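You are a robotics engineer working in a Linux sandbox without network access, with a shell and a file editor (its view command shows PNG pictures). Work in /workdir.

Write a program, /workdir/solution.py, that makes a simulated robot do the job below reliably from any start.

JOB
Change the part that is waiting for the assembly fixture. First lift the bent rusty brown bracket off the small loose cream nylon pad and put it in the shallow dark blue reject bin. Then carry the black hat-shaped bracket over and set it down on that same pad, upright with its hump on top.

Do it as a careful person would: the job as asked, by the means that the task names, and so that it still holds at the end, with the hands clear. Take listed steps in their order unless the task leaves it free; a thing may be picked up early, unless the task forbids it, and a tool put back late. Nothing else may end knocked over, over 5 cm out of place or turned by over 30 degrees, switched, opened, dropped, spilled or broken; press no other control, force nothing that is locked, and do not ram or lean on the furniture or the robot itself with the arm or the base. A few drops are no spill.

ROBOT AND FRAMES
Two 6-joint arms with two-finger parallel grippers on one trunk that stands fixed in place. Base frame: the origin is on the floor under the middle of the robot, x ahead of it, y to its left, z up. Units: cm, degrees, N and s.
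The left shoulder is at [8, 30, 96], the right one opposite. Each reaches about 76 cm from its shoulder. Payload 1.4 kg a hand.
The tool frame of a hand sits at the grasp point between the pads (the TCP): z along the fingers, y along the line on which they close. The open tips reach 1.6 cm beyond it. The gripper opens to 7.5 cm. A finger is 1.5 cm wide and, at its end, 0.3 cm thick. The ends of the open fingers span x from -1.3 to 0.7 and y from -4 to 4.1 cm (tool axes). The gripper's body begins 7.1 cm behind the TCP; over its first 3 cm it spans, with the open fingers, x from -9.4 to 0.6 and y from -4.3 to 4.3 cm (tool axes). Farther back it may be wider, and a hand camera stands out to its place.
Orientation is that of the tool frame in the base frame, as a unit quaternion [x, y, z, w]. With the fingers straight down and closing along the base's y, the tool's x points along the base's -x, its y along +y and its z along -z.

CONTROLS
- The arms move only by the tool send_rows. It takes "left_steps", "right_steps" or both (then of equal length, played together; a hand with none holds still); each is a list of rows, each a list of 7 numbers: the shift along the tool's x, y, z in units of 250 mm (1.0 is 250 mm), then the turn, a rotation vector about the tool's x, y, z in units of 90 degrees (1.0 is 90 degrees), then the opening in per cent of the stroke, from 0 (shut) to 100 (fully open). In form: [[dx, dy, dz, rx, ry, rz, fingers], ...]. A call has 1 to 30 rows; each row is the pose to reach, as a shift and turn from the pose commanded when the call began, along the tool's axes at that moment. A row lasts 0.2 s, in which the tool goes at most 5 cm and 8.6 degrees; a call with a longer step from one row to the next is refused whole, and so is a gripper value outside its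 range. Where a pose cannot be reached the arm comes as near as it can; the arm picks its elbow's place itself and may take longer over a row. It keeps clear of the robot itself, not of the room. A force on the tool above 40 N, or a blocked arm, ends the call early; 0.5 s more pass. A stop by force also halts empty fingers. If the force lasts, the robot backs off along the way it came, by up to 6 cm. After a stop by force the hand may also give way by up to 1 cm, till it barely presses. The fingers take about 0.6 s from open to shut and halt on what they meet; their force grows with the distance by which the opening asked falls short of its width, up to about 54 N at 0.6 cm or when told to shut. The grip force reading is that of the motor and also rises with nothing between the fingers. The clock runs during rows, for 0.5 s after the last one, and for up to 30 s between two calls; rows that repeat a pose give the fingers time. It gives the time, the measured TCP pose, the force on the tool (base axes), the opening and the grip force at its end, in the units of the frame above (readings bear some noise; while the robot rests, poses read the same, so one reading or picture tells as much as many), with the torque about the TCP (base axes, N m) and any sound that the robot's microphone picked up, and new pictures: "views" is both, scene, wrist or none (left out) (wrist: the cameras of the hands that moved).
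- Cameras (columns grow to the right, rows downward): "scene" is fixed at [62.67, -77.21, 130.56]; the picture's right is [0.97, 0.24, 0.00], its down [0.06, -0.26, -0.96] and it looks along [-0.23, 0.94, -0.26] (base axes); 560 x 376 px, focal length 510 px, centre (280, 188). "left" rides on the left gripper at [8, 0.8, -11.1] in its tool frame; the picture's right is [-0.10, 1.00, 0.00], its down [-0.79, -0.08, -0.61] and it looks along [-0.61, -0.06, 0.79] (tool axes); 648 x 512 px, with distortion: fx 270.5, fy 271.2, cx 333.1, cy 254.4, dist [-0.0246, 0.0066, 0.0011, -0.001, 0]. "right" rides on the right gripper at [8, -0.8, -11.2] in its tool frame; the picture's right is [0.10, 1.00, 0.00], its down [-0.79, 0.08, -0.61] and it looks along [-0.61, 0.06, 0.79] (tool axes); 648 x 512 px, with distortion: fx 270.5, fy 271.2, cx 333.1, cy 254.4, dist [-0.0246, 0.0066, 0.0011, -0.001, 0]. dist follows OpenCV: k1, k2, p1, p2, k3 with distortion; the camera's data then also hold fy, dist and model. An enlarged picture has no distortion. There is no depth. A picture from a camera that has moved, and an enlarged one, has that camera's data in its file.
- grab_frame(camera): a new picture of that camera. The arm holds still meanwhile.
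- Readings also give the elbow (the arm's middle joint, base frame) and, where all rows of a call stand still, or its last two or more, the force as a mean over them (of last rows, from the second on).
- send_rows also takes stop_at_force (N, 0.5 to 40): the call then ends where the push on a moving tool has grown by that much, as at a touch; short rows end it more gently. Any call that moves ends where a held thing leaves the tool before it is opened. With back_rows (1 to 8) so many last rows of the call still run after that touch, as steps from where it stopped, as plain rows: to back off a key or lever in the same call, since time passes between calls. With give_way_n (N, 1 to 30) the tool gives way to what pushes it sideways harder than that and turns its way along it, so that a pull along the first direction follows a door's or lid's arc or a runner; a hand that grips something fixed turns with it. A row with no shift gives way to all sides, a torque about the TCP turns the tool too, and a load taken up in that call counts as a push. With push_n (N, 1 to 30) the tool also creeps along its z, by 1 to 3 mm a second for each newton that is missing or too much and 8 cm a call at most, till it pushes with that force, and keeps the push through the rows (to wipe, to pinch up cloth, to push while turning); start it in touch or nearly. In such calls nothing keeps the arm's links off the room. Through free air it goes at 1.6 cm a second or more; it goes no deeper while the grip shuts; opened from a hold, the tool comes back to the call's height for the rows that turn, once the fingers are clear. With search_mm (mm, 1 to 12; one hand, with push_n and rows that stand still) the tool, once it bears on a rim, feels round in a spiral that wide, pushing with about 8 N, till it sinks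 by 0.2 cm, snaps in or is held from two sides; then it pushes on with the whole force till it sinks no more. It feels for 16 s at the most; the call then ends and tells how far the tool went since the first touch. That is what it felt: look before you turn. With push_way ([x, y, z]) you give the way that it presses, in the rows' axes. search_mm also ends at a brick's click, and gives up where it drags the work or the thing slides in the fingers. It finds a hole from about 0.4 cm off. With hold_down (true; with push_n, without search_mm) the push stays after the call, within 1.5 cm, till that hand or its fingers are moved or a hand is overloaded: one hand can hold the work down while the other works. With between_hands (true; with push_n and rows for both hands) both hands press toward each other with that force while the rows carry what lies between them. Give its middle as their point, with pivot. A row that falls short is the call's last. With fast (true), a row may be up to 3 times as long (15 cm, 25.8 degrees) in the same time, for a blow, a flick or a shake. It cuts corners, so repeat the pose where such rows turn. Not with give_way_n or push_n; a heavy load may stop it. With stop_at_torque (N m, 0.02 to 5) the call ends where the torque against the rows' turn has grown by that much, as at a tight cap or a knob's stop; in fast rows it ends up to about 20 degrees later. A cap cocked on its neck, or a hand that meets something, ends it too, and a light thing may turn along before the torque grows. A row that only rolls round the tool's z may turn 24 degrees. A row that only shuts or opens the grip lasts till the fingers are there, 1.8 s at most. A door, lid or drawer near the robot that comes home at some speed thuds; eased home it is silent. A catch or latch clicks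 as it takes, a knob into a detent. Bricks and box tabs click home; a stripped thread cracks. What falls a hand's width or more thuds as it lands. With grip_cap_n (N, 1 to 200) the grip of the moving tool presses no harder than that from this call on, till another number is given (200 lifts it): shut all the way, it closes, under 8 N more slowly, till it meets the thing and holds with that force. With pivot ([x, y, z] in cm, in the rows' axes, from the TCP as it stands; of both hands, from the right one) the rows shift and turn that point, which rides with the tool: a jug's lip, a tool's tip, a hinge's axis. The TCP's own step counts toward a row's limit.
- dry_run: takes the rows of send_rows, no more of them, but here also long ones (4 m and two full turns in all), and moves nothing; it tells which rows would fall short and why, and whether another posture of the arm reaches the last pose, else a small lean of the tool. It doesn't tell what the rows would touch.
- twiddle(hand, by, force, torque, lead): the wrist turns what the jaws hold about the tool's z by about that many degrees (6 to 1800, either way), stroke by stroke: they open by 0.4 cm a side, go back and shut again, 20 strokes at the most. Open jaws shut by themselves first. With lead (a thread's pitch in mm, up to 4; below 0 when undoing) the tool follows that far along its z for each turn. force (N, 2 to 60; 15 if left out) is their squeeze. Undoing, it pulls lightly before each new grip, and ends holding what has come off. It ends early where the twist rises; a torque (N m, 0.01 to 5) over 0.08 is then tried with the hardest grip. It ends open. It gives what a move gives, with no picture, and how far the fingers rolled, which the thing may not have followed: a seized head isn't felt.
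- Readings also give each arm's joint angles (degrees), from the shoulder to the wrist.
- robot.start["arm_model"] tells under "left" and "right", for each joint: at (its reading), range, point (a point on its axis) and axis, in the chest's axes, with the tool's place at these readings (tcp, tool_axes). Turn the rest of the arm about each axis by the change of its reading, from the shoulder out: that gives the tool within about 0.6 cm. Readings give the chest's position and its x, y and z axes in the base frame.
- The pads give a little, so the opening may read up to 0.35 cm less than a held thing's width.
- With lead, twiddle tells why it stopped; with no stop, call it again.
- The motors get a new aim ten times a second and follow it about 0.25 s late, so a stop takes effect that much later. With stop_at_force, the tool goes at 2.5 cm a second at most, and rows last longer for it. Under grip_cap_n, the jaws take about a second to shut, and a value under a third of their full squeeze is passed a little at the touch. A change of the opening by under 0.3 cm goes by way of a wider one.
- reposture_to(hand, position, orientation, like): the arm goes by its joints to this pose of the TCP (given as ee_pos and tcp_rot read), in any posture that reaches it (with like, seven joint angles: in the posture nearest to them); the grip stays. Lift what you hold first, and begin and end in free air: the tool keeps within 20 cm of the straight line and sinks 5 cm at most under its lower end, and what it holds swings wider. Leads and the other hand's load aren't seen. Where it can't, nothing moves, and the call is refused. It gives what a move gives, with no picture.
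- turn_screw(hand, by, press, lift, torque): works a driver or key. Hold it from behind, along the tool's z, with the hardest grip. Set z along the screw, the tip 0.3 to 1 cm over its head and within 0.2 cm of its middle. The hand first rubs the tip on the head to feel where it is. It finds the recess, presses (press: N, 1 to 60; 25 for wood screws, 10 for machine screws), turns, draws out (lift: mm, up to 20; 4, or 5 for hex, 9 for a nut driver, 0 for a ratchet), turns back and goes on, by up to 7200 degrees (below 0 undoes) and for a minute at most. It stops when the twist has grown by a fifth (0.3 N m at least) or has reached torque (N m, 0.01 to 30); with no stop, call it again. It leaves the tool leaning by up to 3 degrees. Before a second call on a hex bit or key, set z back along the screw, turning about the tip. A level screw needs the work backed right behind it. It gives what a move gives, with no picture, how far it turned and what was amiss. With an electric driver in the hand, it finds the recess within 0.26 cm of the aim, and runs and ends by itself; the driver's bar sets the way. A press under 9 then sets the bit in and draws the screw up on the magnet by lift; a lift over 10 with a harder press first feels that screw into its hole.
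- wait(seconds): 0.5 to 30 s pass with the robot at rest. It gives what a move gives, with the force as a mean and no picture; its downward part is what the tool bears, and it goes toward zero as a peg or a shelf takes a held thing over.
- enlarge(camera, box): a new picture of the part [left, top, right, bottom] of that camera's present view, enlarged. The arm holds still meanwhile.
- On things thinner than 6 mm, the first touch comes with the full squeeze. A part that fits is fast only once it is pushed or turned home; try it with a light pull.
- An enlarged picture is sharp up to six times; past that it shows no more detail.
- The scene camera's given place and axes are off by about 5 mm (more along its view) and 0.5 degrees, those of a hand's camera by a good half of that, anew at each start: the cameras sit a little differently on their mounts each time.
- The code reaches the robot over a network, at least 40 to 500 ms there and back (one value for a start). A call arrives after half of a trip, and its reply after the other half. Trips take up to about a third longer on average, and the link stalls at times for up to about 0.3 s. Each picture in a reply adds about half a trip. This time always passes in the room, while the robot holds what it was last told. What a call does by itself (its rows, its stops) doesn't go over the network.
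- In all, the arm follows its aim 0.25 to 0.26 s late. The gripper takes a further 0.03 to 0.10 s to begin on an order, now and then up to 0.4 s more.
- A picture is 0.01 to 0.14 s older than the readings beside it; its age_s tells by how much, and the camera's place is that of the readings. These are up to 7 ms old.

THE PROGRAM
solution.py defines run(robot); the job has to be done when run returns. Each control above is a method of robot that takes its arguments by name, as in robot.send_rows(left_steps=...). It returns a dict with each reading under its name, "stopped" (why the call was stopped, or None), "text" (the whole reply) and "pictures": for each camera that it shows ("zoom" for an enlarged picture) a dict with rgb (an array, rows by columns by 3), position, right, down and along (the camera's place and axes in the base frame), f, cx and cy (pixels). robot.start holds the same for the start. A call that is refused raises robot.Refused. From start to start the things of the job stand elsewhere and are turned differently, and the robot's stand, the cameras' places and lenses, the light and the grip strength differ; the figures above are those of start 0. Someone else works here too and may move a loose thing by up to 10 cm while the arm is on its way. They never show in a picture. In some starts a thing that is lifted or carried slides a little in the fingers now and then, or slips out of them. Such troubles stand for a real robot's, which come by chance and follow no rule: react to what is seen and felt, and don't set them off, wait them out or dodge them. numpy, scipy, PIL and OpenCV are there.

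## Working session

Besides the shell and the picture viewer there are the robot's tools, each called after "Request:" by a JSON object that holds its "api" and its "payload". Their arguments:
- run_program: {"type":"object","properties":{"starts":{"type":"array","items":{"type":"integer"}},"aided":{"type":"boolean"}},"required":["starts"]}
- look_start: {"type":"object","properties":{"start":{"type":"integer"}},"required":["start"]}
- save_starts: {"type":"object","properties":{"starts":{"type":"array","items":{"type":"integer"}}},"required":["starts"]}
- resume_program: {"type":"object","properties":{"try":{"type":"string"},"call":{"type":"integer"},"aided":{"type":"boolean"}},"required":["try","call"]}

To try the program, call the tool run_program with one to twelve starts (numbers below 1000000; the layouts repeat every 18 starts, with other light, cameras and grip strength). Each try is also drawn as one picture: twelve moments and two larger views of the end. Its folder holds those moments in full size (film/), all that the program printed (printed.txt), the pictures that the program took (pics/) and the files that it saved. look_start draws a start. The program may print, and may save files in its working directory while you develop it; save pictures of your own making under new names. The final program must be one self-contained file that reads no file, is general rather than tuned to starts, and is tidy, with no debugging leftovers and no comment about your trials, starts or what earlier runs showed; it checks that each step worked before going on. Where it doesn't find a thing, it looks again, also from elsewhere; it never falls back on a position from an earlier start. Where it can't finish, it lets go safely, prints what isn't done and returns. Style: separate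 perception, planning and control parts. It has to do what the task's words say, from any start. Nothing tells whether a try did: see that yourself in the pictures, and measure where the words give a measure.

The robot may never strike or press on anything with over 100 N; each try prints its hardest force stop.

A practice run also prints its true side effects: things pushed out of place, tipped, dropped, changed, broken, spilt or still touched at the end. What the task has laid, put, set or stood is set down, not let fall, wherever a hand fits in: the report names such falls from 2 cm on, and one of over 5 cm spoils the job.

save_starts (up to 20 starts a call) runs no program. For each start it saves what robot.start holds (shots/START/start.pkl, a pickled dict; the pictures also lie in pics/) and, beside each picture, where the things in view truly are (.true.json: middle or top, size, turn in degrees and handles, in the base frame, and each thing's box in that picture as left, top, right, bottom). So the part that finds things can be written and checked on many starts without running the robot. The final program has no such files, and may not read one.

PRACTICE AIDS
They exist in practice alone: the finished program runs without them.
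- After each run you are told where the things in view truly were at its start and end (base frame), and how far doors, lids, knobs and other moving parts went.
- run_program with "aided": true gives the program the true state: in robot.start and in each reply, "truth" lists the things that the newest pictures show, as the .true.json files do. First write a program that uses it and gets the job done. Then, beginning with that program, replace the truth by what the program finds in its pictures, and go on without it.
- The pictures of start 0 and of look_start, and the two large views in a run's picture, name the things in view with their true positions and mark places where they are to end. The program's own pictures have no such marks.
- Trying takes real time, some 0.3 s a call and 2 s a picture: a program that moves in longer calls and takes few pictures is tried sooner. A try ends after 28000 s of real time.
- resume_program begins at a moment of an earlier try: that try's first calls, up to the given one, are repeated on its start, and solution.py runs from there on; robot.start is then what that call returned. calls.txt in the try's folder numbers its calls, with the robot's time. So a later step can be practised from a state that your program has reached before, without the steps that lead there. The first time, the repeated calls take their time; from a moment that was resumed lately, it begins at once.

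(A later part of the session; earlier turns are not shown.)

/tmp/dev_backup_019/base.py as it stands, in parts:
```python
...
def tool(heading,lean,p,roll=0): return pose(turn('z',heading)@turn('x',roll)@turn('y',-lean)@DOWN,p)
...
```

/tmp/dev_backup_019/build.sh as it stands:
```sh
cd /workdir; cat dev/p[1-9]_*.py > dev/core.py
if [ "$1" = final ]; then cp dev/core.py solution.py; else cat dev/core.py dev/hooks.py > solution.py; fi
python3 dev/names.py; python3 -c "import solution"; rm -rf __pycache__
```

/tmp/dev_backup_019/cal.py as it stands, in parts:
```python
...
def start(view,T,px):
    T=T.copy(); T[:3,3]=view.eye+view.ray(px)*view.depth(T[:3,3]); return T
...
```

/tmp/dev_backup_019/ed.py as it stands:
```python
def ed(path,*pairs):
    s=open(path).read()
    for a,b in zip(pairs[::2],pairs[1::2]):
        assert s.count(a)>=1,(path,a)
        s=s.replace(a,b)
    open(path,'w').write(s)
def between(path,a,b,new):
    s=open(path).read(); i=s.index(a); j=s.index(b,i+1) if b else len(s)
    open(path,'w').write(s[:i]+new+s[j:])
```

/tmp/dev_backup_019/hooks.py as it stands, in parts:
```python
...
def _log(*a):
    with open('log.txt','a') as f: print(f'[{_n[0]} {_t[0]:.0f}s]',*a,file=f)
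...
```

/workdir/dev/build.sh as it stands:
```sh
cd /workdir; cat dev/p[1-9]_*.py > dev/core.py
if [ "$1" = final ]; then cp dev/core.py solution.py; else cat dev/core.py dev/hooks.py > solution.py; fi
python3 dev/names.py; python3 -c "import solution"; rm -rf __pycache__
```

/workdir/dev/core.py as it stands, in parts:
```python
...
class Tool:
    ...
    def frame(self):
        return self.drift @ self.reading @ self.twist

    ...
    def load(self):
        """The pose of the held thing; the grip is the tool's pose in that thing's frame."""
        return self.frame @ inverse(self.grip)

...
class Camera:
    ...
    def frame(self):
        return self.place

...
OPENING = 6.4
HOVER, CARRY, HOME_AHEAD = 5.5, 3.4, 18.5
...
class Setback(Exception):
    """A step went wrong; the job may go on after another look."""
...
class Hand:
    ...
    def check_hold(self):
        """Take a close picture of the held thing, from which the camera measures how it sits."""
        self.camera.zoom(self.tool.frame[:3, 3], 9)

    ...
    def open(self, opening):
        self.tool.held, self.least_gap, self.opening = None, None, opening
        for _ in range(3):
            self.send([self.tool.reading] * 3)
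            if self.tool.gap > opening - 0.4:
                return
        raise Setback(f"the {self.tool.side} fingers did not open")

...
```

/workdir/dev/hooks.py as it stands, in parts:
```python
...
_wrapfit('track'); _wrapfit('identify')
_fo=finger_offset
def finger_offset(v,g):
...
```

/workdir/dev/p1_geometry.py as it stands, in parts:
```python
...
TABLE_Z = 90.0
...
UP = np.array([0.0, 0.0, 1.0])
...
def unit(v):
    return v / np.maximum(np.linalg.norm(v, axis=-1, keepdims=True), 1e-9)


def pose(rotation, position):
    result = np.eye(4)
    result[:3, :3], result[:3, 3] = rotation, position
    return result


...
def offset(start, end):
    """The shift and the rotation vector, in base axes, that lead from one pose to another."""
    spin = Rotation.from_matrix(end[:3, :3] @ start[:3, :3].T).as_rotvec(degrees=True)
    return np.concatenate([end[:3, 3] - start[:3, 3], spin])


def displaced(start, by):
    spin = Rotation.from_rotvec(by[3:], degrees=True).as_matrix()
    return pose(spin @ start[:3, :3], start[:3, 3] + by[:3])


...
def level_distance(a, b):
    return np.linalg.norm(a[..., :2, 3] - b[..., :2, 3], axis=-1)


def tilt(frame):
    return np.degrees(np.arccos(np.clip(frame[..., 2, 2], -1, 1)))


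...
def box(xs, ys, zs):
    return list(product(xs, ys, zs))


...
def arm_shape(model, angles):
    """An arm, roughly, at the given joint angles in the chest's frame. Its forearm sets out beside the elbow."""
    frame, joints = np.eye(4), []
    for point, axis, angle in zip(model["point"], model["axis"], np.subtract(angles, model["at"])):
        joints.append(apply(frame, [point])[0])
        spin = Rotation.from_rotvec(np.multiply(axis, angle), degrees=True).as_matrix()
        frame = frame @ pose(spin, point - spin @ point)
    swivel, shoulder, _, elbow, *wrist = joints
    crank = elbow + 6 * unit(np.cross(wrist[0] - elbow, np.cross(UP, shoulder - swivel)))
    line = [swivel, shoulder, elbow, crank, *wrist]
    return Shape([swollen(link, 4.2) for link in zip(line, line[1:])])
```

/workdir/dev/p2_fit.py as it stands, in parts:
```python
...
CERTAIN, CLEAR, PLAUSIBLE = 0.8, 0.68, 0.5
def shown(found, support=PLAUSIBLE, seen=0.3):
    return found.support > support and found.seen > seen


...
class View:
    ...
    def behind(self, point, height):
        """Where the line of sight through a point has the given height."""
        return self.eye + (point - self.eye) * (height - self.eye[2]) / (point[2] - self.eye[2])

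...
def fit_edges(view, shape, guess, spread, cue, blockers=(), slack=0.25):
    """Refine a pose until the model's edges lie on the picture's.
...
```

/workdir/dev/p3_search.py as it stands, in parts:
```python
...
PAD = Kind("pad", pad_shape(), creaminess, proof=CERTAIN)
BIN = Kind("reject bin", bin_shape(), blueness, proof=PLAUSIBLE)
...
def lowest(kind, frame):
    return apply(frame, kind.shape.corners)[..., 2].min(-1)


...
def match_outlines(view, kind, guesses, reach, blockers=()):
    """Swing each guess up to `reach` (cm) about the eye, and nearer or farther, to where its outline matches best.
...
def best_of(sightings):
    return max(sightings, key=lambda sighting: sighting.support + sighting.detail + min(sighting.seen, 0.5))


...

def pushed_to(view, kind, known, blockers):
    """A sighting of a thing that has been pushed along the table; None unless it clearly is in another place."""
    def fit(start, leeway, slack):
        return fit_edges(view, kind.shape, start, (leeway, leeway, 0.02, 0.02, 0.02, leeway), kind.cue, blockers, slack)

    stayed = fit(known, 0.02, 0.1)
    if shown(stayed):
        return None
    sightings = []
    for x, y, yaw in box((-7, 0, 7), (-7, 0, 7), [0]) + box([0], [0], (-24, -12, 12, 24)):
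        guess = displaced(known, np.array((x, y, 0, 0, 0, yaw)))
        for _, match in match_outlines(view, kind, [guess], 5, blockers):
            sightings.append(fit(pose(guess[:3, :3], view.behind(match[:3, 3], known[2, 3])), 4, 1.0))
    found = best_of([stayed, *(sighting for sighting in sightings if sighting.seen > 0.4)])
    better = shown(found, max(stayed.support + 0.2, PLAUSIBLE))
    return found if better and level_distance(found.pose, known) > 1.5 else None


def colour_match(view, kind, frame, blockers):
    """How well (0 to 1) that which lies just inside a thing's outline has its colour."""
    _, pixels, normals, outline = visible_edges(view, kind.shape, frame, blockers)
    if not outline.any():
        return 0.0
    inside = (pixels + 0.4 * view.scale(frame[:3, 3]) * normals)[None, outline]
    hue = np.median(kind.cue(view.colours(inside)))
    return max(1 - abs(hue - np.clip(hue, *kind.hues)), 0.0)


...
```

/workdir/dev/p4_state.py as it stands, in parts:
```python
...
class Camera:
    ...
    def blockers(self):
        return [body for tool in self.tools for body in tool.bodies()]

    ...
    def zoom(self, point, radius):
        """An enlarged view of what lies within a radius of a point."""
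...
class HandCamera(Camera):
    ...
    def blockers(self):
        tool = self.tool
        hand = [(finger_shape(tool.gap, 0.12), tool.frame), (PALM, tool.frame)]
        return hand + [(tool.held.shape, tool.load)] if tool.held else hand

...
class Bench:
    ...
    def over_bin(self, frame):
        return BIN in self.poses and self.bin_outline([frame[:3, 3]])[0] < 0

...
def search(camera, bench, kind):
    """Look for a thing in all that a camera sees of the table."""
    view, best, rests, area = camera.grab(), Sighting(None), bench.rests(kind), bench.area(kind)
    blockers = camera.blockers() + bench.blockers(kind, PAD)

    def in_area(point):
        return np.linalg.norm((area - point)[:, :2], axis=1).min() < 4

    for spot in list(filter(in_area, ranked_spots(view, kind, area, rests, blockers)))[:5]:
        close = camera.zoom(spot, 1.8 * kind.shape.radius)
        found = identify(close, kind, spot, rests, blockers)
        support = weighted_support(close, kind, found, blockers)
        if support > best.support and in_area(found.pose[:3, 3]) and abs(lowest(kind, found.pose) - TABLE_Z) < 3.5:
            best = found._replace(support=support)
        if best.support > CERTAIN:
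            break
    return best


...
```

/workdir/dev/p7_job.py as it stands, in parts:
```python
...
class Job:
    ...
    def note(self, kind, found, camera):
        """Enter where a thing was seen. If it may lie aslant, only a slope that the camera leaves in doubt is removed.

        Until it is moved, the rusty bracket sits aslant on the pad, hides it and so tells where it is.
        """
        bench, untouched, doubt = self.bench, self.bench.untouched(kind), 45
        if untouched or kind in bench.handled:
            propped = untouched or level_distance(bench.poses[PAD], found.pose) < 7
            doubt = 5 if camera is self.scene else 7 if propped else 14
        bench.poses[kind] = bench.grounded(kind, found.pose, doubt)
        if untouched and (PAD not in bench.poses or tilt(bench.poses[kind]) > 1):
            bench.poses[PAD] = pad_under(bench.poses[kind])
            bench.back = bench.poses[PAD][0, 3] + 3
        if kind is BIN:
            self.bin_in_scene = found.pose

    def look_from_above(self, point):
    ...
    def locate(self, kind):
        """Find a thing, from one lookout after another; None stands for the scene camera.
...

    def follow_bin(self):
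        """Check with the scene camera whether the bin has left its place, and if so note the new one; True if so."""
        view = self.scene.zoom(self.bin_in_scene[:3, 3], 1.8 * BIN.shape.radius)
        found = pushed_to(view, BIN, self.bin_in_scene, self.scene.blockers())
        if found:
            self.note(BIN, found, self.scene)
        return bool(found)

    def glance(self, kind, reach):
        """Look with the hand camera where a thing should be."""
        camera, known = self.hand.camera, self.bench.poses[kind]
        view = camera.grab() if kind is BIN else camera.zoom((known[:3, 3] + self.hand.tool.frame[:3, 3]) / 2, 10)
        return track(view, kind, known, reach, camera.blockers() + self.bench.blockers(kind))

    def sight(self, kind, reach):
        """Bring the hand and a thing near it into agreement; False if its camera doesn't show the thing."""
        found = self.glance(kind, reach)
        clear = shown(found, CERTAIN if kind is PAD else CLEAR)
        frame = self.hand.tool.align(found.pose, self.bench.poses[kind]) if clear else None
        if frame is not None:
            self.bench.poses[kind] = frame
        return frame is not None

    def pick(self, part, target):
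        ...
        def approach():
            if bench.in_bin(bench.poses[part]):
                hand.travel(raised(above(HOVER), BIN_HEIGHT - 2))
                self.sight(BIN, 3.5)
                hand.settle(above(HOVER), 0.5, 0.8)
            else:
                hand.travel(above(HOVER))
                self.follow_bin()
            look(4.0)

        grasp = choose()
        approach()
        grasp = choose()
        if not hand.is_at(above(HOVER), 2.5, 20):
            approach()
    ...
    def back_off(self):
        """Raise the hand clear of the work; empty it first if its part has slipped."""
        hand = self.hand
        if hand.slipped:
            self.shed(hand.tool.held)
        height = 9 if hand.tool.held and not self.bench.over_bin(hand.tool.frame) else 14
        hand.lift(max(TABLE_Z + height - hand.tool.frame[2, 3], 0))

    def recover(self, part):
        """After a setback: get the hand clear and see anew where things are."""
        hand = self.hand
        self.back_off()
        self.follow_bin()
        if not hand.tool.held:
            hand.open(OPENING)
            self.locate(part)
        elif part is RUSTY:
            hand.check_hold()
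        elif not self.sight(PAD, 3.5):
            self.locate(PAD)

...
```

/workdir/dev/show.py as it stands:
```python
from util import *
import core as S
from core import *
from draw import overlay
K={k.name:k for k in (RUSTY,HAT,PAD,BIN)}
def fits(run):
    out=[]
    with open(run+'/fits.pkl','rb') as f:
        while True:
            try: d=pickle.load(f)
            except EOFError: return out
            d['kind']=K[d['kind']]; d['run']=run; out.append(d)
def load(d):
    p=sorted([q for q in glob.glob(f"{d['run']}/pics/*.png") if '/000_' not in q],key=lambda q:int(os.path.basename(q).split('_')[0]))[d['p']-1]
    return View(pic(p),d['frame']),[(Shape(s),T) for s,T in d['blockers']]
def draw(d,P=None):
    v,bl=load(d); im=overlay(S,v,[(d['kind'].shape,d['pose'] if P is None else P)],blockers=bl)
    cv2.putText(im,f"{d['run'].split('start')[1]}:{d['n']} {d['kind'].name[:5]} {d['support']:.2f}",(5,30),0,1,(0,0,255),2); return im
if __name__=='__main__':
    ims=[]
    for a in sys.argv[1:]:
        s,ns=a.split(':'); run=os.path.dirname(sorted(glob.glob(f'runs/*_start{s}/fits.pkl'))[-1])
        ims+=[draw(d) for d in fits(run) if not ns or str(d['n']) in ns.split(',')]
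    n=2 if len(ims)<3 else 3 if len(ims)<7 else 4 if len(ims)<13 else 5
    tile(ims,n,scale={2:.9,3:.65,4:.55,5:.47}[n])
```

```bash
cd /workdir && cat dev/t34.py dev/t35.py dev/seq.py dev/ed.py; python3 - <<'E'
import pickle,glob
s=pickle.load(open(sorted(glob.glob('/workdir/shots/*/start.pkl'))[0],'rb'))
m=s['arm_model']['right']
for k,v in m.items(): print(k,v)
E
```

```text
from seq import *
from multiprocessing import Pool
import time
def old(view,known):
    stayed=fit_edges(view,BIN.shape,known,(0.02,)*6,BIN.cue,slack=0.1)
    if shown(stayed): return None
    found=best_of([track(view,BIN,known,1.5,sway=1),identify(view,BIN,known[:3,3],BIN.rests)])
    return found if shown(found,max(stayed.support+.2,.4)) and level_distance(found.pose,known)>1.5 else None
def one(run):
    s=int(run.split('start')[1]); T=true_bin(s); Q=[q for q in sequence(run) if 'zoom' in q[1]]; rng=np.random.default_rng(s)
    n,p,state=Q[0]; v=View(pic(p)); f=identify(v,BIN,T[:3,3],(0,),bodies(state)); known=f.pose; out=[]
    first=min(d['n'] for d in fits(run) if d['name']=='track')-4
    for n,p,state in Q:
        v=View(pic(p))
        if n<first or v.scale(T[:3,3])>12: continue
        B=bodies(state); st=fit_edges(v,BIN.shape,known,(0.02,)*6,BIN.cue,B,.1); g=pushed_to(v,BIN,known,B)
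        o=dict(run=run,n=n,s=st.support,v=st.seen,moved=g and (offset(known,g.pose)[[0,1,5]].round(1),round(float(g.support),2),round(float(g.seen),2)))
        if g: known=g.pose
        if rng.random()<.35 or v.eye[0]<60:
            a=rng.uniform(0,6.3); r=rng.uniform(4,10); K=shift(r*np.cos(a),r*np.sin(a))@known
            t=time.time(); h=pushed_to(v,BIN,K,B); o['t']=time.time()-t; o['new']=level_distance(h.pose,known) if h else -1; o['fs']=fit_edges(v,BIN.shape,K,(0.02,)*6,BIN.cue,B,.1)[1:3]; o['h']=h and h[1:3]
            if len(sys.argv)>1: h=old(v,K); o['old']=level_distance(h.pose,known) if h else -1
        out.append(o)
    return (run,offset(T,f.pose)[:3].round(1),f.support,f.seen),out
if __name__=='__main__':
    runs=[r for r in sorted(glob.glob('runs/0*')) if int(r[5:8])>=36 and os.path.exists(r+'/log.txt')]
    with Pool(2) as p: R=p.map(one,runs)
    for a,_ in R:
        if a[2]<.7 or a[3]<.8 or np.abs(a[1]).max()>2: print(a[0],a[1],f's{a[2]:.2f} v{a[3]:.2f}')
    O=sum((o for _,o in R),[]); print(len(O),np.percentile([(o['s'],o['v']) for o in O if not o['moved']],[0,2,5,10,25,50],axis=0).T.round(2))
    for o in O:
        if o['moved']: print('MOVED',o['run'],o['n'],f"s{o['s']:.2f} v{o['v']:.2f}",*o['moved'])
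    for k in ('new','old'):
        E=np.array([o[k] for o in O if k in o]); print(k,len(E),'missed',(E<0).sum(),'good',((E>=0)&(E<2)).sum(),'off',np.sort(E[E>=2]).round())
    for o in O:
        if 'new' in o and not 0<=o['new']<2: print(o['run'][5:],o['n'],f"s{o['s']:.2f} v{o['v']:.2f} e{o['new']:.1f}",np.round(o['fs'],2),o['h'] and np.round(o['h'],2))
    print(np.mean([o['t'] for o in O if 't' in o]))
from seq import *
ims=[]
for run,n in (('044_start400',123),('044_start400',134),('044_start400',34),('037_start324',39),('037_start324',78),('037_start328',33),('036_start308',98),('044_start1048',98)):
    run='runs/'+run; T=true_bin(int(run.split('start')[1])); Q=[q for q in sequence(run) if 'zoom' in q[1]]
    known=identify(View(pic(Q[0][1])),BIN,T[:3,3],(0,),bodies(Q[0][2])).pose
    _,p,state=[q for q in Q if q[0]==n][0]; v=View(pic(p)); ims.append(overlay(S,v,[(BIN.shape,known)],blockers=bodies(state)))
tile(ims,4,scale=.7)
from show import *
import re
from scipy.optimize import least_squares
ST=pickle.load(open('shots/0/start.pkl','rb'))
def fk(m,q):
    F=np.eye(4)
    for p,a,d in zip(m['point'],m['axis'],np.subtract(q,m['at'])):
        R=Rotation.from_rotvec(np.multiply(a,d),degrees=True).as_matrix(); F=F@pose(R,p-R@p)
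    return F@pose(np.transpose(m['tool_axes']),m['tcp'])
def tool_at(side,T,gap):
    t=Tool(ST,side); t.reading=T; t.gap=gap
    t.angles=least_squares(lambda q:offset(t.chest@fk(t.model,q),T)*(1,1,1,.3,.3,.3),np.array(t.model['at'],float),xtol=1e-3,ftol=1e-3).x
    return t
def true_bin(s):
    t=[t for t in json.load(open(f'shots/{s%18}/pics/000_scene.true.json'))['things'] if 'bin' in t['name']][0]
    return shift(*t['centre'])@turn('z',t['yaw'])
def sequence(run):
    """(call, picture path, {side:(frame,gap)}) for scene pictures"""
    ps=sorted([q for q in glob.glob(f"{run}/pics/*.png") if '/000_' not in q],key=lambda q:int(os.path.basename(q).split('_')[0]))
    ns=[int(l.split()[0]) for l in open(run+'/calls.txt') if 'enlarge' in l or 'grab' in l]
    mv=[]
    for l in open(run+'/log.txt'):
        m=re.match(r'\[(\d+) \S+\s+mv (\w) \d+ \[(.*?)\] h(\S+) r(\S+) l(\S+) err \[(.*?)\] \d+ gap (\S+)',l)
        if m: mv.append((int(m[1]),{'l':'left','r':'right'}[m[2]],pose(Rotation.from_euler('ZXY',[float(m[4]),float(m[5]),-float(m[6])],degrees=True).as_matrix(),np.array(m[3].split(),float)+np.array(m[7].split(),float))@DOWN,float(m[8])))
    eye=json.load(open(run+'/pics/000_scene.json'))['position']
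    return [(n,p,{s:(T,g) for k,s,T,g in mv if k<n}) for n,p in zip(ns,ps) if np.allclose(json.load(open(p[:-4]+'.json'))['position'],eye,atol=.1)]
def bodies(state): return [b for s,(T,g) in state.items() for b in tool_at(s,T,g).bodies()]
if __name__=='__main__':
    import time
    ims=[]
    for run,ns in (('runs/044_start1048',(14,22,54,66,86)),('runs/044_start1010',None),('runs/044_start1028',None)):
        Q=sequence(run); Q=[q for q in Q if q[0] in ns] if ns else Q[-10::2]
        for n,p,state in Q:
            v=View(pic(p)); B=bodies(state); im=cv2.imread(p)
            g=np.array([(x,y) for x in range(0,v.size[0],7) for y in range(0,v.size[1],7)]); P=np.array([v.eye+300*v.ray(x) for x in g]); hid=np.zeros(len(g),bool)
            for sh,T in B:
                L=apply(inverse(T),np.vstack([v.eye,P])); hid|=sh.blocks(L[0],L[1:])
            for x in g[hid]: cv2.circle(im,tuple(map(int,x)),1,(0,0,255),-1)
            ims.append(im)
    print([b[0].planes.shape for b in B]); t=Tool(ST,'left'); t0=time.time(); t.bodies(); print(time.time()-t0)
    tile(ims,5,scale=.55)
def ed(path,*pairs):
    s=open(path).read()
    for a,b in zip(pairs[::2],pairs[1::2]):
        assert s.count(a)>=1,(path,a)
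        s=s.replace(a,b)
    open(path,'w').write(s)
def between(path,a,b,new):
    s=open(path).read(); i=s.index(a); j=s.index(b,i+1) if b else len(s)
    open(path,'w').write(s[:i]+new+s[j:])
at [-0.15, 7.86, 0.0, 118.24, 53.07, 89.65, -0.29]
range [[-148.0, 173.0], [-88.0, 118.0], [0.0, 0.0], [2.0, 175.0], [-88.0, 88.0], [2.0, 178.0], [-118.0, 118.0]]
point [[6.0, -30.0, -4.09], [8.0, -30.0, 0.0], [8.0, -30.0, 0.0], [11.61, -30.01, 26.15], [34.94, -30.07, 16.56], [39.0, -30.09, 9.22], [35.1, -30.06, 5.64]]
axis [[0.0, 0.0, 1.0], [0.0026, 1.0, 0.0], [0.0, 0.0, 0.0], [0.0026, 1.0, 0.0], [0.0026, 1.0, 0.0], [-0.9999, 0.0026, -0.0145], [0.0145, 0.0061, -0.9999]]
slides [False, False, False, False, False, False, False]
tcp [30.89, -29.99, -7.53]
tool_axes [[-0.9999, -0.0024, -0.0145], [-0.0025, 1.0, 0.0061], [0.0145, 0.0061, -0.9999]]
```

```bash
cd /workdir && python3 - <<'E'
import sys; sys.path.insert(0,'dev')
from ed import *
ed('dev/p1_geometry.py',
'''    """An arm, roughly, at the given joint angles in the chest's frame. Its forearm sets out beside the elbow."""
''','''    """An arm, roughly, at the given joint angles in the chest's frame.

    Its forearm sets out beside the elbow, and a motor stands out from its wrist.
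    """
''',
'''    swivel, shoulder, _, elbow, *wrist = joints
    crank = elbow + 6 * unit(np.cross(wrist[0] - elbow, np.cross(UP, shoulder - swivel)))
    line = [swivel, shoulder, elbow, crank, *wrist]
''','''    swivel, shoulder, _, elbow, wrist, cross, roll = joints
    crank = elbow + 6 * unit(np.cross(wrist - elbow, np.cross(UP, shoulder - swivel)))
    motor = 2 * cross - (wrist + 2 * roll) / 3
    line = [swivel, shoulder, elbow, crank, wrist, motor, roll, wrist]
''')
ed('dev/p3_search.py',
'''    if shown(stayed):
        return None
    sightings = []''','''    if shown(stayed, CLEAR):
        return None
    sightings = []''',
'if sighting.seen > 0.4)])','if sighting.seen > 0.6)])')
E
sh dev/build.sh && cd /workdir && python3 dev/t35.py
```

```text
(no output)
```

View /workdir/dev/t.png

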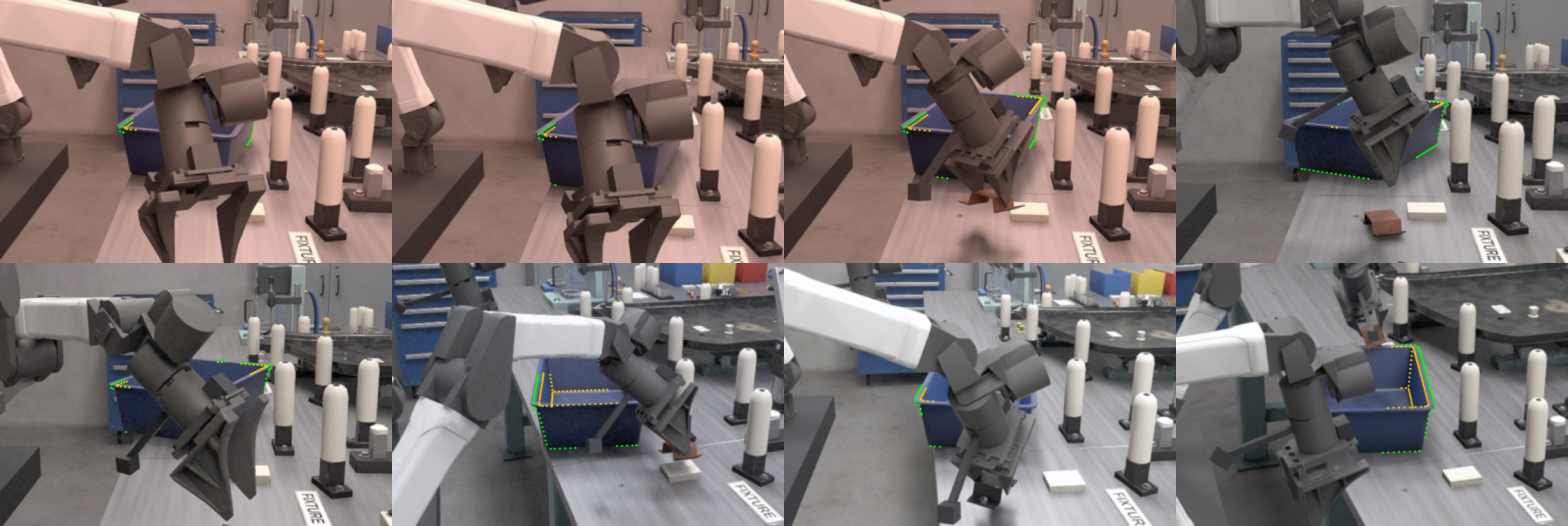

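```bash
cd /workdir && cat dev/p5_plan.py
```

```text
# ======================================================================================
# Planning
# ======================================================================================

DOWN = pose(np.diag([-1, 1, -1]), 0)
OPENING = 6.4
HOVER, CARRY, HOME_AHEAD = 5.5, 3.4, 18.5
LEAST_SPARE, GOOD_SPARE = 0.8, 2.5
LEAST_ROOM, GOOD_ROOM = 0.0, 3.0
STOPOVER_COST, BLIND_COST, SNAG_COST = 2.0, 3.0, 2.0
LOW_SLIP_COST, HIGH_SLIP_COST = 1.2, 7.0
CLEAREST_SIGHT = unit(np.array([-0.25, 0.0, 1.0]))

# A grasp is the tool's pose in the bracket's frame, with the fingers' gap on the bracket and their opening before.
# A target is a set of poses for a bracket, each with its cost, in the frame of the thing that is its base
# (None: in the base frame).
Grasp = namedtuple("Grasp", "frame cost gap opening parts", defaults=(BRACKET_WIDTH, OPENING, (RUSTY, HAT)))
Target = namedtuple("Target", "base poses costs")


def attitude(heading, lean):
    """The tool's orientation with the fingers leaning from straight down toward a heading."""
    return turn("z", heading) @ turn("y", -lean) @ DOWN


def backed_off(tool, height):
    """The tool pose raised within the plane of its fingers."""
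    closing = tool[:3, 1]
    return shift(*height * unit((0, 0, 1) - closing * closing[2])) @ tool


def grasp_error(tool, wanted):
    """How far a tool pose is from the wanted one: along the finger pads, across them and above it."""
    miss, closing = (tool - wanted)[:3, 3], wanted[:3, 1]
    return abs(miss @ unit(np.cross(closing, UP))), abs(miss @ closing), miss[2]


class Arm:
    """What an arm can reach, and the tool poses at which it has snagged on something."""

    def __init__(self, tool):
        model = tool.model
        swivel, shoulder, _, elbow, bend, cross, roll = np.array(model["point"])
        wrist = roll + np.multiply(model["axis"][6], (cross - roll) @ model["axis"][6])
        self.tool, self.snags = tool, []
        self.foot = apply(tool.chest, [(*swivel[:2], shoulder[2])])[0]
        self.other_hand = self.foot[:2] * (1, -1) + (HOME_AHEAD + 2.5, 0)
        self.shoulder = np.linalg.norm((shoulder - swivel)[:2])
        self.upper, self.fore, self.neck = np.linalg.norm([elbow - shoulder, bend - elbow, wrist - bend], axis=1)
        self.wrist = model["tool_axes"] @ (wrist - model["tcp"])
        bent = np.degrees(np.arccos(unit(bend - elbow) @ unit(wrist - bend)))
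        self.most_bend = bent + model["range"][4][1] - model["at"][4]
        self.most_roll = model["range"][6][1]

    def heading(self, point):
        return np.degrees(np.arctan2(point[1] - self.foot[1], point[0] - self.foot[0]))

    def spare(self, frames):
        """About how far (cm) each tool pose is from the arm's limits and from where the other hand waits."""
        frames = self.tool.as_read(frames)
        wrist = apply(frames, [self.wrist])[..., 0, :] - self.foot
        out = unit(wrist * (1, 1, 0))
        pitch = np.arctan2((frames[..., :3, 2] * out).sum(-1), frames[..., 2, 2]) % (2 * np.pi)
        ahead = (wrist * out).sum(-1) - self.shoulder - self.neck * np.sin(pitch)
        above = wrist[..., 2] - self.neck * np.cos(pitch)
        span = np.hypot(ahead, above)
        fold = np.arccos(np.clip((span ** 2 + self.fore ** 2 - self.upper ** 2) / (2 * span * self.fore), -1, 1))
        least_fold = pitch - np.arctan2(ahead, above) - np.radians(self.most_bend)
        elbow = self.fore * np.sin(np.clip(least_fold, 0, np.pi / 2))
        most_span = sum(np.sqrt(np.maximum(link ** 2 - elbow ** 2, 0)) for link in (self.upper, self.fore))
        facing = (frames[..., :3, 0] * out).sum(-1) * np.cos(pitch) - frames[..., 2, 0] * np.sin(pitch)
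        roll = np.degrees(np.arccos(np.clip(facing, -1, 1)))
        apart = np.linalg.norm(frames[..., :2, 3] - self.other_hand, axis=-1)
        return np.min([most_span - span, span - 15, np.degrees(fold - least_fold) / 3,
                       (self.most_roll - roll) / 10, apart - 16], axis=0)

    def within_reach(self, frame):
        """The tool pose, leant outward as far as the arm needs to get there."""
        axis = unit(np.cross(frame[:3, 3] - self.foot, (0, 0, 1)))
        leant = np.repeat(frame[None], 160, axis=0)
        leans = Rotation.from_rotvec(np.outer(np.arange(160) / 2, axis), degrees=True)
        leant[:, :3, :3] = leans.as_matrix() @ frame[:3, :3]
        return leant[np.minimum(self.spare(leant), LEAST_SPARE).argmax()]


def outline_points(kind):
    low, high = kind.shape.corners.min(0), kind.shape.corners.max(0)
    return np.array(box(np.linspace(low[0], high[0], 5), (low[1], high[1]), (low[2], high[2])))


def hand_room(bench, tools, part, opening):
    """The room round the hand at each tool pose, not counting the part that it handles.

    Near the fingertips, which the hand camera guides, a gap to the table or the pad counts for more.
    """
    points = apply(tools, hand_points(opening))
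    weight = np.clip(12 / np.linalg.norm(hand_points(opening)[:, ::2], axis=1), 1, 6)
    ground = points[..., 2] - TABLE_Z
    if PAD in bench.poses:
        ground = np.minimum(ground, bench.distance(PAD, points))
    gaps = [(ground + 0.4) * weight - 0.4]
    gaps += [bench.distance(kind, points) for kind in bench.poses if kind not in (part, PAD)]
    if bench.back is not None:
        gaps.append(bench.fixture_distance(points))
    return np.min(gaps, axis=(0, -1))


def part_room(bench, frames, part):
    points = apply(frames, outline_points(part))
    return np.min([bench.distance(kind, points) for kind in bench.poses if kind is not part], axis=(0, -1))


def view_room(bench, tools, points):
    """By how much the line from the hand camera to a point clears the bin's walls."""
    return bench.distance(BIN, np.linspace(points, apply(tools, [CAMERA_PLACE])[..., 0, :], 20)).min(0)


def shortfall(value, least, good):
    """A cost that is nil where a value is good, grows below that and is infinite below the least."""
    return np.where(value < least, np.inf, np.square(np.maximum(good - value, 0) / (good - least)))


def reach_costs(arm, tools):
    """The cost of each tool pose for how far it leans and for its nearness to the arm's limits and to snags."""
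    costs = 5 * shortfall(arm.spare(tools), -0.5, GOOD_SPARE) + shortfall(tilt(tools), 122, 160)
    for snag in arm.snags:
        costs += SNAG_COST * ((level_distance(tools, snag) < 3.5) & (tools[..., :3, 0] @ snag[:3, 0] > 0.96))
    return costs


def room_costs(bench, tools, part, opening):
    return 10 * shortfall(hand_room(bench, tools, part, opening), LEAST_ROOM, GOOD_ROOM)


def cheapest(arm, bench, tools, costs, part, opening):
    """The least total cost among tool poses with costs of their own, and the index of that pose."""
    costs, best = costs + reach_costs(arm, tools), (np.inf, 0)
    order = np.argsort(costs)
    for first in range(0, len(order), 200):
        batch = order[first:first + 200]
        if costs[batch[0]] >= best[0]:
            break
        totals = costs[batch] + room_costs(bench, tools[batch], part, opening)
        best = min(best, (totals.min(), batch[totals.argmin()]))
    return best


def pinch(heading, lean, depth):
    """A tool pose with the fingertips over the origin, their lowest corners at a depth."""
    frame = attitude(0, lean)
    middle, *tips = apply(frame, [(0.1, 0, 1.2), *FINGER_TIP])
    return turn("z", heading) @ shift(-middle[0], 0, depth - min(tip[2] for tip in tips)) @ frame


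def spanning_pinch(heading, lean, roll):
    """A pinch on the rusty bracket from the tip of its bent flange to the far shoulder of its hump."""
    corners = apply(turn("y", -roll), RUSTY.shape.corners)
    shoulder = apply(turn("y", -roll), [(-2.16, 0, BRACKET_HEIGHT / 2)])[0]
    middle = (shoulder[0] + corners[:, 0].max()) / 2
    return turn("y", roll) @ shift(middle) @ pinch(heading, lean, shoulder[2] - 1.1)


def bracket_grasps():
    """Ways to hold a bracket, whichever way up it lies."""
    grasps, over = [], turn("x", 180)
    for along, across in ((0, 90), (180, -90)):
        # Upright: across its width, by the walls of its hump, or spanning, which lets the hand lean sideways.
        for lean in range(0, 60, 4):
            steep = 0.02 * max(20 - lean, 0)
            grasps.append(Grasp(pinch(along, lean, -0.8), steep))
            grasps.append(Grasp(pinch(across, lean, -0.3), steep, 4.8, 6.2))
            grasps.append(Grasp(spanning_pinch(across, lean, 19), steep + 1.6, 6.5, STROKE, (RUSTY,)))
        for lean in range(40, 58, 3):
            # Far away: by the end or the side that is nearest.
            grasps.append(Grasp(turn("z", along) @ shift(-1.5) @ pinch(0, lean, -0.3), 2.0))
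            grasps.append(Grasp(turn("z", across) @ shift(-0.9) @ pinch(0, lean, -0.1), 2.5, 4.7, 6.2))
        for lean in range(12, 56, 8):
            # Propped on something: across its width, less deep.
            grasps.append(Grasp(pinch(along, lean, -0.1), 1.5))
            # Upside down: across its width, or from inside a wall to the tip of its flange.
            grasps += [Grasp(shift(x) @ over @ pinch(along, lean, -0.5), 1.0) for x in (-2.3, 2.3)]
            grasps.append(Grasp(shift(3.3) @ over @ pinch(across, lean, -0.6), 1.0, 2.3, 4.2, (RUSTY,)))
            grasps.append(Grasp(shift(-3.3) @ over @ pinch(across, lean, -0.3), 2.0, 2.2, 4.2))
            # On its edge: by the walls of its hump, or from its top to the sole of a flange.
            for edge in (turn("x", 90), turn("x", -90)):
                grasps.append(Grasp(shift(z=0.4) @ edge @ pinch(across, lean, 0.9), 1.0, 4.9, OPENING))
                grasps.append(Grasp(shift(-2.3) @ edge @ pinch(along, lean, -0.3), 1.0, BRACKET_HEIGHT, 4.2))
    return grasps


def let_down(kind, spots, costs, rests, height):
    """Poses, with costs, of a bracket at spots of a level surface: on a rest, or on an edge from which it tips there.

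    The given costs are by rest and spot.
    """
    slopes = {0: product(range(-36, 37, 12), (-19, -10, 0, 10)), 180: product(range(-24, 25, 12), (-12, 0, 12))}
    poses, totals = [], []
    for rest, cost in zip(rests, np.broadcast_to(costs, (len(rests), len(spots)))):
        able = np.isfinite(cost)
        for across, along in slopes.get(rest, [(0, 0)]):
            poses.append(spots[able] @ resting(kind, turn("x", across) @ turn("y", along) @ turn("x", rest), height))
            totals.append(cost[able] + (across / 30) ** 2 + abs(along) / 15 + (rest != 0))
    return np.concatenate(poses), np.concatenate(totals)


def bin_target():
    """Poses of the rusty bracket on the bin's floor, any way up."""
    empty = Bench()
    empty.poses[BIN] = shift(z=TABLE_Z + BIN_HEIGHT / 2)
    spots = np.array([shift(x, y) @ turn("z", yaw) for x, y, yaw in
                      box(np.linspace(-5, 5, 11), np.linspace(-10.5, 10.5, 8), range(0, 360, 18))])
    poses, costs = let_down(RUSTY, spots, 0.0, RUSTY.rests, TABLE_Z + BIN_FLOOR)
    costs += 5 * shortfall(part_room(empty, poses, RUSTY), 1.5, GOOD_ROOM + 0.5)
    able = np.isfinite(costs)
    return Target(BIN, inverse(empty.poses[BIN]) @ poses[able], costs[able])


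def pad_target():
    """Poses of the hat on the pad. Laid across, it would drop over the pad; along a diagonal it bears best."""
    yaws = np.arange(0, 360, 4)
    skew = np.abs((yaws + 90) % 180 - 90)
    poses = np.array([shift(z=(PAD_HEIGHT + BRACKET_HEIGHT) / 2) @ turn("z", yaw) for yaw in yaws])
    return Target(PAD, poses[skew <= 60], np.square((skew[skew <= 60] - 34) / 22))


GRASPS = bracket_grasps()


def pick_costs(arms, bench, part, frames):
    """The cost of taking a part up at each of its poses, by arm, grasp and pose."""
    table = np.full((len(arms), len(GRASPS), len(frames)), np.inf)
    for (a, arm), (g, grasp) in product(enumerate(arms), enumerate(GRASPS)):
        if part in grasp.parts:
            tools = frames @ grasp.frame
            table[a, g] = grasp.cost + reach_costs(arm, tools)
            tips = np.concatenate(mirrored(FINGER_TIP, grasp.gap))
            table[a, g, bench.distance(PAD, apply(tools, tips)).min(-1) < 0.1] = np.inf
            able = np.isfinite(table[a, g])
            if able.any():
                blind = view_room(bench, tools[able], frames[able, :3, 3]) < 0.5
                table[a, g, able] += room_costs(bench, tools[able], part, grasp.opening) + BLIND_COST * blind
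    return table


def placed(bench, target):
    return target.poses if target.base is None else bench.poses[target.base] @ target.poses


def firm(grasp):
    """Only across its width is a bracket held by parallel faces; off sloping ones it soon slips once it slides."""
    return grasp.gap == BRACKET_WIDTH


def slip_costs(bench, part, target):
    """The cost of each grasp for how easily it loses the part, which is worst on the high way over the bin's rim."""
    stays_low = target.base is not BIN or (part in bench.poses and bench.in_bin(bench.poses[part]))
    return np.where([firm(grasp) for grasp in GRASPS], 0, LOW_SLIP_COST if stays_low else HIGH_SLIP_COST)


def onward_costs(arms, bench, part, target, picks):
    """The cost of bringing a part to a target, by arm and grasp, for those that can take it up."""
    table, frames = np.full(picks.shape[:2], np.inf), placed(bench, target)
    for a, g in np.argwhere(np.isfinite(picks).any(-1)):
        table[a, g] = cheapest(arms[a], bench, frames @ GRASPS[g].frame, target.costs, part, GRASPS[g].opening)[0]
    return table + slip_costs(bench, part, target)


def free_spots(bench, part):
    """Spots on the open table in front of the fixture where a part fits, and their costs; the edge is dearer."""
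    xs, ys = bench.back - np.array([17.5, 14, 10]), bench.poses[PAD][1, 3] + np.arange(-24, 25, 2)
    spots = np.array([shift(x, y) @ turn("z", yaw) for x, y, yaw in box(xs, ys, range(0, 360, 15))])
    spots = spots[bench.bin_outline(spots[:, :3, 3]) > 0]
    spots = spots[part_room(bench, spots @ resting(part, np.eye(4)), part) > 2.5]
    return spots, np.interp(spots[:, 0, 3], xs, (2.5, 0.9, 0))


def table_target(bench, part):
    return Target(None, *let_down(part, *free_spots(bench, part), part.rests, TABLE_Z))


def stopover(arms, bench, part, target, rests):
    """Poses on the table, each with the cost of taking the part up again there and bringing it to a target."""
    spots, costs = free_spots(bench, part)
    frames = np.concatenate([spots @ resting(part, turn("x", rest)) for rest in rests])
    picks = pick_costs(arms, bench, part, frames)
    onward = (picks + onward_costs(arms, bench, part, target, picks)[..., None]).min((0, 1))
    return Target(None, *let_down(part, spots, STOPOVER_COST + costs + onward.reshape(len(rests), -1), rests, TABLE_Z))


def plan_pick(arms, bench, part, target):
    """Which arm is to take a part, and where it is to bring it first; None if there is no way."""
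    picks = pick_costs(arms, bench, part, bench.poses[part][None])

    def option(first):
        totals = (picks[..., 0] + onward_costs(arms, bench, part, first, picks)).min(1)
        return totals.min(), totals.argmin(), first

    best = option(target)
    if best[0] > picks.min() + STOPOVER_COST:
        rests = part.rests if tilt(bench.poses[part]) > 45 else part.rests[:1]
        best = min(best, option(stopover(arms, bench, part, target, rests)), key=lambda choice: choice[0])
    return best[1:] if np.isfinite(best[0]) else None


def moving_costs(arm, tools):
    """A small cost for turning and shifting the hand, which keeps a choice from changing for nothing."""
    turning = np.linalg.norm(tools[..., :3, :3] - arm.tool.frame[:3, :3], axis=(-2, -1))
    return 0.7 * (np.minimum(turning, 1) + np.minimum(level_distance(tools, arm.tool.frame) / 6, 1) ** 2)


def choose_grasp(arm, bench, part, target):
    """The best grasp for bringing a part to a target; None if there is none."""
    picks = pick_costs([arm], bench, part, bench.poses[part][None])
    costs = picks[0, :, 0] + onward_costs([arm], bench, part, target, picks)[0]
    costs += moving_costs(arm, bench.poses[part] @ np.array([grasp.frame for grasp in GRASPS]))
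    return GRASPS[costs.argmin()] if np.isfinite(costs.min()) else None


def release_opening(tool):
    return min(round(tool.gap + 1.5, 1), STROKE)


def choose_goal(arm, bench, target):
    """The target cut down to its best pose for what the arm holds; the cost is infinite if there is none."""
    tool = arm.tool
    tools = placed(bench, target) @ tool.grip
    costs = target.costs + moving_costs(arm, tools)
    cost, index = cheapest(arm, bench, tools, costs, tool.held, release_opening(tool))
    return Target(target.base, target.poses[index] if np.isfinite(cost) else None, cost)


def leg(arm, start, end):
    """Tool poses along a straight line, with heading, roll and lean changing evenly."""
    ends = [np.append(frame[:3, 3], Rotation.from_matrix((frame @ DOWN)[:3, :3]).as_euler("ZXY"))
            for frame in (start, end)]
    distance, angle = separation(start, end)
    steps = np.linspace(*ends, 2 + int(max(distance, angle / 4)))[1:]
    return [arm.within_reach(pose(Rotation.from_euler("ZXY", step[3:]).as_matrix(), step[:3]) @ DOWN) for step in steps]


def way_room(arm, bench, stations):
    """The least room round the hand and what it holds, on straight legs from station to station."""
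    tool = arm.tool
    tools = np.concatenate([leg(arm, a, b) for a, b in zip([stations[0], *stations], stations)])
    room = hand_room(bench, tools, tool.held, round(tool.gap, 1) if tool.held else STROKE).min()
    return min(room, 1.5 * part_room(bench, tools @ inverse(tool.grip), tool.held).min()) if tool.held else room


def route(arm, bench, end):
    """Stations on the way to a pose: up, across (in a bow toward the robot if need be) and down.

    A held part may fall, so it keeps low and over the table, and makes do with the room that there is at the ends.
    """
    start, options = arm.tool.frame, []
    enough, climbing_cost, front = GOOD_ROOM, 1, -np.inf
    if arm.tool.held:
        enough = np.clip(min(way_room(arm, bench, [frame]) for frame in (start, end)) - 0.4, 0.7, GOOD_ROOM - 0.5)
        climbing_cost, front = 4, bench.back - bench.DEPTH + 6
    detours = product((0, 1, *range(2, 17, 2)), (0, 6, 12))
    for extra, bow in sorted(detours, key=lambda detour: climbing_cost * detour[0] + detour[1]):
        tops = [raised(frame, max(start[2, 3], end[2, 3]) + extra - frame[2, 3]) for frame in (start, end)]
        stations = [tops[0], *(shift(x=-np.clip(top[0, 3] - front, 0, bow)) @ top for top in tops if bow), tops[1]]
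        room = way_room(arm, bench, stations)
        if room >= enough:
            return [*stations, end]
        options.append((room - (extra + bow) / 50, [*stations, end]))
    room, stations = max(options, key=lambda option: option[0])
    return stations if room > 1 else None


def drawn_out(arm, bench):
    """The tool pose drawn back from the fixture to over the open table, as far as the things there allow."""
    start = arm.tool.frame
    enough = min(way_room(arm, bench, [start]), GOOD_ROOM) - 0.5
    distance = arm.tool.load[0, 3] - (bench.back - bench.DEPTH / 2)
    ends = (shift(x=-step) @ start for step in np.arange(distance, 2, -1))
    return next((end for end in ends if way_room(arm, bench, [start, end, raised(end, BIN_HEIGHT)]) > enough), start)


def home_pose(arm):
    return shift(arm.foot[0] + HOME_AHEAD, arm.foot[1], TABLE_Z + 15) @ attitude(0, 12)


def viewpoint(arm, bench, point):
    """A tool pose high over the table from which the hand camera sees a point clear of the fingers, and its cost."""
    toward = shift(point[0], point[1], TABLE_Z + 15) @ turn("z", arm.heading(point))
    tools = np.array([arm.within_reach(toward @ shift(x, y) @ attitude(heading, 12))
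                      for x, y, heading in box(range(-28, 5, 4), (-7, 0, 7), (-30, 0, 30))])
    sight = apply(inverse(tools), [point])[:, 0] - CAMERA_PLACE
    costs = 40 * (1 - unit(sight) @ CLEAREST_SIGHT) + np.linalg.norm(sight, axis=1) / 20
    costs += shortfall(arm.spare(tools), 0.5, LEAST_SPARE) + shortfall(tilt(tools), 115, 160)
    costs += shortfall(hand_room(bench, tools, None, STROKE), GOOD_ROOM - 1, GOOD_ROOM + 1)
    costs += level_distance(tools, arm.tool.frame) / 60
    if BIN in bench.poses:
        costs += np.maximum(GOOD_ROOM - view_room(bench, tools, point), 0)
    return tools[costs.argmin()], costs.min()
```

```bash
cd /workdir && (timeout 560 python3 dev/t34.py 2>&1 | head -90)
```

```text
(no output)
```

```bash
cd /workdir && pkill -f t34.py; head -20 dev/show.py; (nohup python3 dev/t34.py > /tmp/t34.out 2>&1 &) ; sleep 5; grep -h -A1 "track reject bin" runs/03[6-9]*/log.txt runs/04*/log.txt | grep -B1 align | grep -c "track"; grep -h -A1 "track reject bin" runs/03[6-9]*/log.txt runs/04*/log.txt | grep -B1 -E "align . (FAIL|SLID)" | cut -c1-150 | head -60
```

```text
from util import *
import core as S
from core import *
from draw import overlay
K={k.name:k for k in (RUSTY,HAT,PAD,BIN)}
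def fits(run):
    out=[]
    with open(run+'/fits.pkl','rb') as f:
        while True:
            try: d=pickle.load(f)
            except EOFError: return out
            d['kind']=K[d['kind']]; d['run']=run; out.append(d)
def load(d):
    p=sorted([q for q in glob.glob(f"{d['run']}/pics/*.png") if '/000_' not in q],key=lambda q:int(os.path.basename(q).split('_')[0]))[d['p']-1]
    return View(pic(p),d['frame']),[(Shape(s),T) for s,T in d['blockers']]
def draw(d,P=None):
    v,bl=load(d); im=overlay(S,v,[(d['kind'].shape,d['pose'] if P is None else P)],blockers=bl)
    cv2.putText(im,f"{d['run'].split('start')[1]}:{d['n']} {d['kind'].name[:5]} {d['support']:.2f}",(5,30),0,1,(0,0,255),2); return im
if __name__=='__main__':
    ims=[]
47
[73 112s]    track reject bin [51.8 15.3 95.1] y50 t1 s0.88 v0.46 d[ 4.1 -0.1  0.1] [ 1. -0. -1.]
[73 112s]    align l SLID drift [ 0.  0. -1.] twist [-1.  2.  1.]
--
[118 223s]    track reject bin [46.5 23.8 95.4] y160 t4 s0.96 v0.33 d[-2.6 -6.   0.4] [-1.  3. -6.]
[118 223s]    align l SLID drift [-1.2 -1.   0.3] twist [ 6. -0.  4.]
--
[101 180s]    track reject bin [49.4 24.7 94.9] y166 t2 s0.94 v0.38 d[ 0.5 -2.9 -0.1] [ 1.  1. -1.]
[101 180s]    align l SLID drift [0.2 0.1 0.3] twist [ 3. -2.  1.]
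```

```bash
cd /workdir && python3 - <<'E'
import sys; sys.path.insert(0,'dev')
from ed import *
between('dev/p3_search.py','def pushed_to','def colour_match','''def follow(view, kind, known, blockers):
    """Find a thing that may have been pushed along the table; None if the view leaves its place in doubt."""
    def fit(start, leeway, slack):
        return fit_edges(view, kind.shape, start, (leeway, leeway, 0.02, 0.02, 0.02, leeway), kind.cue, blockers, slack)

    stayed = fit(known, 0.02, 0.1)
    if shown(stayed, CLEAR):
        return stayed
    sightings = []
    for x, y, yaw in box((-7, 0, 7), (-7, 0, 7), [0]) + box([0], [0], (-24, -12, 12, 24)):
        guess = displaced(known, np.array((x, y, 0, 0, 0, yaw)))
        for _, match in match_outlines(view, kind, [guess], 5, blockers):
            sightings.append(fit(pose(guess[:3, :3], view.behind(match[:3, 3], known[2, 3])), 4, 1.0))
    found = best_of([stayed, *(sighting for sighting in sightings if sighting.seen > 0.6)])
    return found if shown(found, max(stayed.support + 0.2, PLAUSIBLE)) else None


''')
between('dev/p7_job.py','    def follow_bin','    def glance','''    def follow_bin(self):
        """Keep up with the bin by the scene camera: True if it has moved, False if not, None if it doesn't show."""
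        view = self.scene.zoom(self.bin_in_scene[:3, 3], 1.8 * BIN.shape.radius)
        found = follow(view, BIN, self.bin_in_scene, self.scene.blockers())
        moved = found and level_distance(found.pose, self.bin_in_scene) > 1.5
        if moved:
            self.note(BIN, found, self.scene)
        return moved

''')
ed('dev/p7_job.py',
'''            self.bin_in_scene = found.pose
''','''            self.bin_in_scene = found.pose if camera is self.scene else bench.poses[BIN]
''',
'''        clear = shown(found, CERTAIN if kind is PAD else CLEAR)
''','''        clear = shown(found, 0.58, 0.2) if kind is BIN else shown(found, CERTAIN if kind is PAD else CLEAR)
''',
'''            self.follow_bin()
            if base is None:
                hand.check_hold()
            elif not self.sight(base, 3.5) and base is PAD:
                if height > HOVER:
                    raise Setback("the pad is not where it was")
''','''            unseen = self.follow_bin() is None or base is PAD
            if base is None:
                hand.check_hold()
            elif not self.sight(base, 3.5) and unseen:
                if height > HOVER:
                    raise Setback(f"the {base.name} does not show where it was")
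''',
'''        self.back_off()
        self.follow_bin()
        if not hand.tool.held:
            hand.open(OPENING)
            self.locate(part)
''','''        self.back_off()
        if self.follow_bin() is None and self.bench.over_bin(hand.tool.frame) and not self.sight(BIN, 3.5):
            self.locate(BIN)
        if not hand.tool.held:
            hand.open(OPENING)
            self.locate(part)
''')
ed('dev/p4_state.py',
'''        if support > best.support and in_area(found.pose[:3, 3]) and abs(lowest(kind, found.pose) - TABLE_Z) < 3.5:
''','''        lying = abs(lowest(kind, found.pose) - TABLE_Z) < 3.5 and (len(kind.rests) > 1 or tilt(found.pose) < 15)
        if support > best.support and lying and in_area(found.pose[:3, 3]):
''')
ed('dev/hooks.py','_fo=finger_offset','''_fl=follow
def follow(v,k,known,b):
    f=_fl(v,k,known,b); _log('   follow','None' if f is None else f's{f.support:.2f} v{f.seen:.2f} d{offset(known,f.pose)[[0,1,5]].round(1)}'); return f
_fo=finger_offset''')
E
sleep 500; cat /tmp/t34.out
```

```text
(no output)
```

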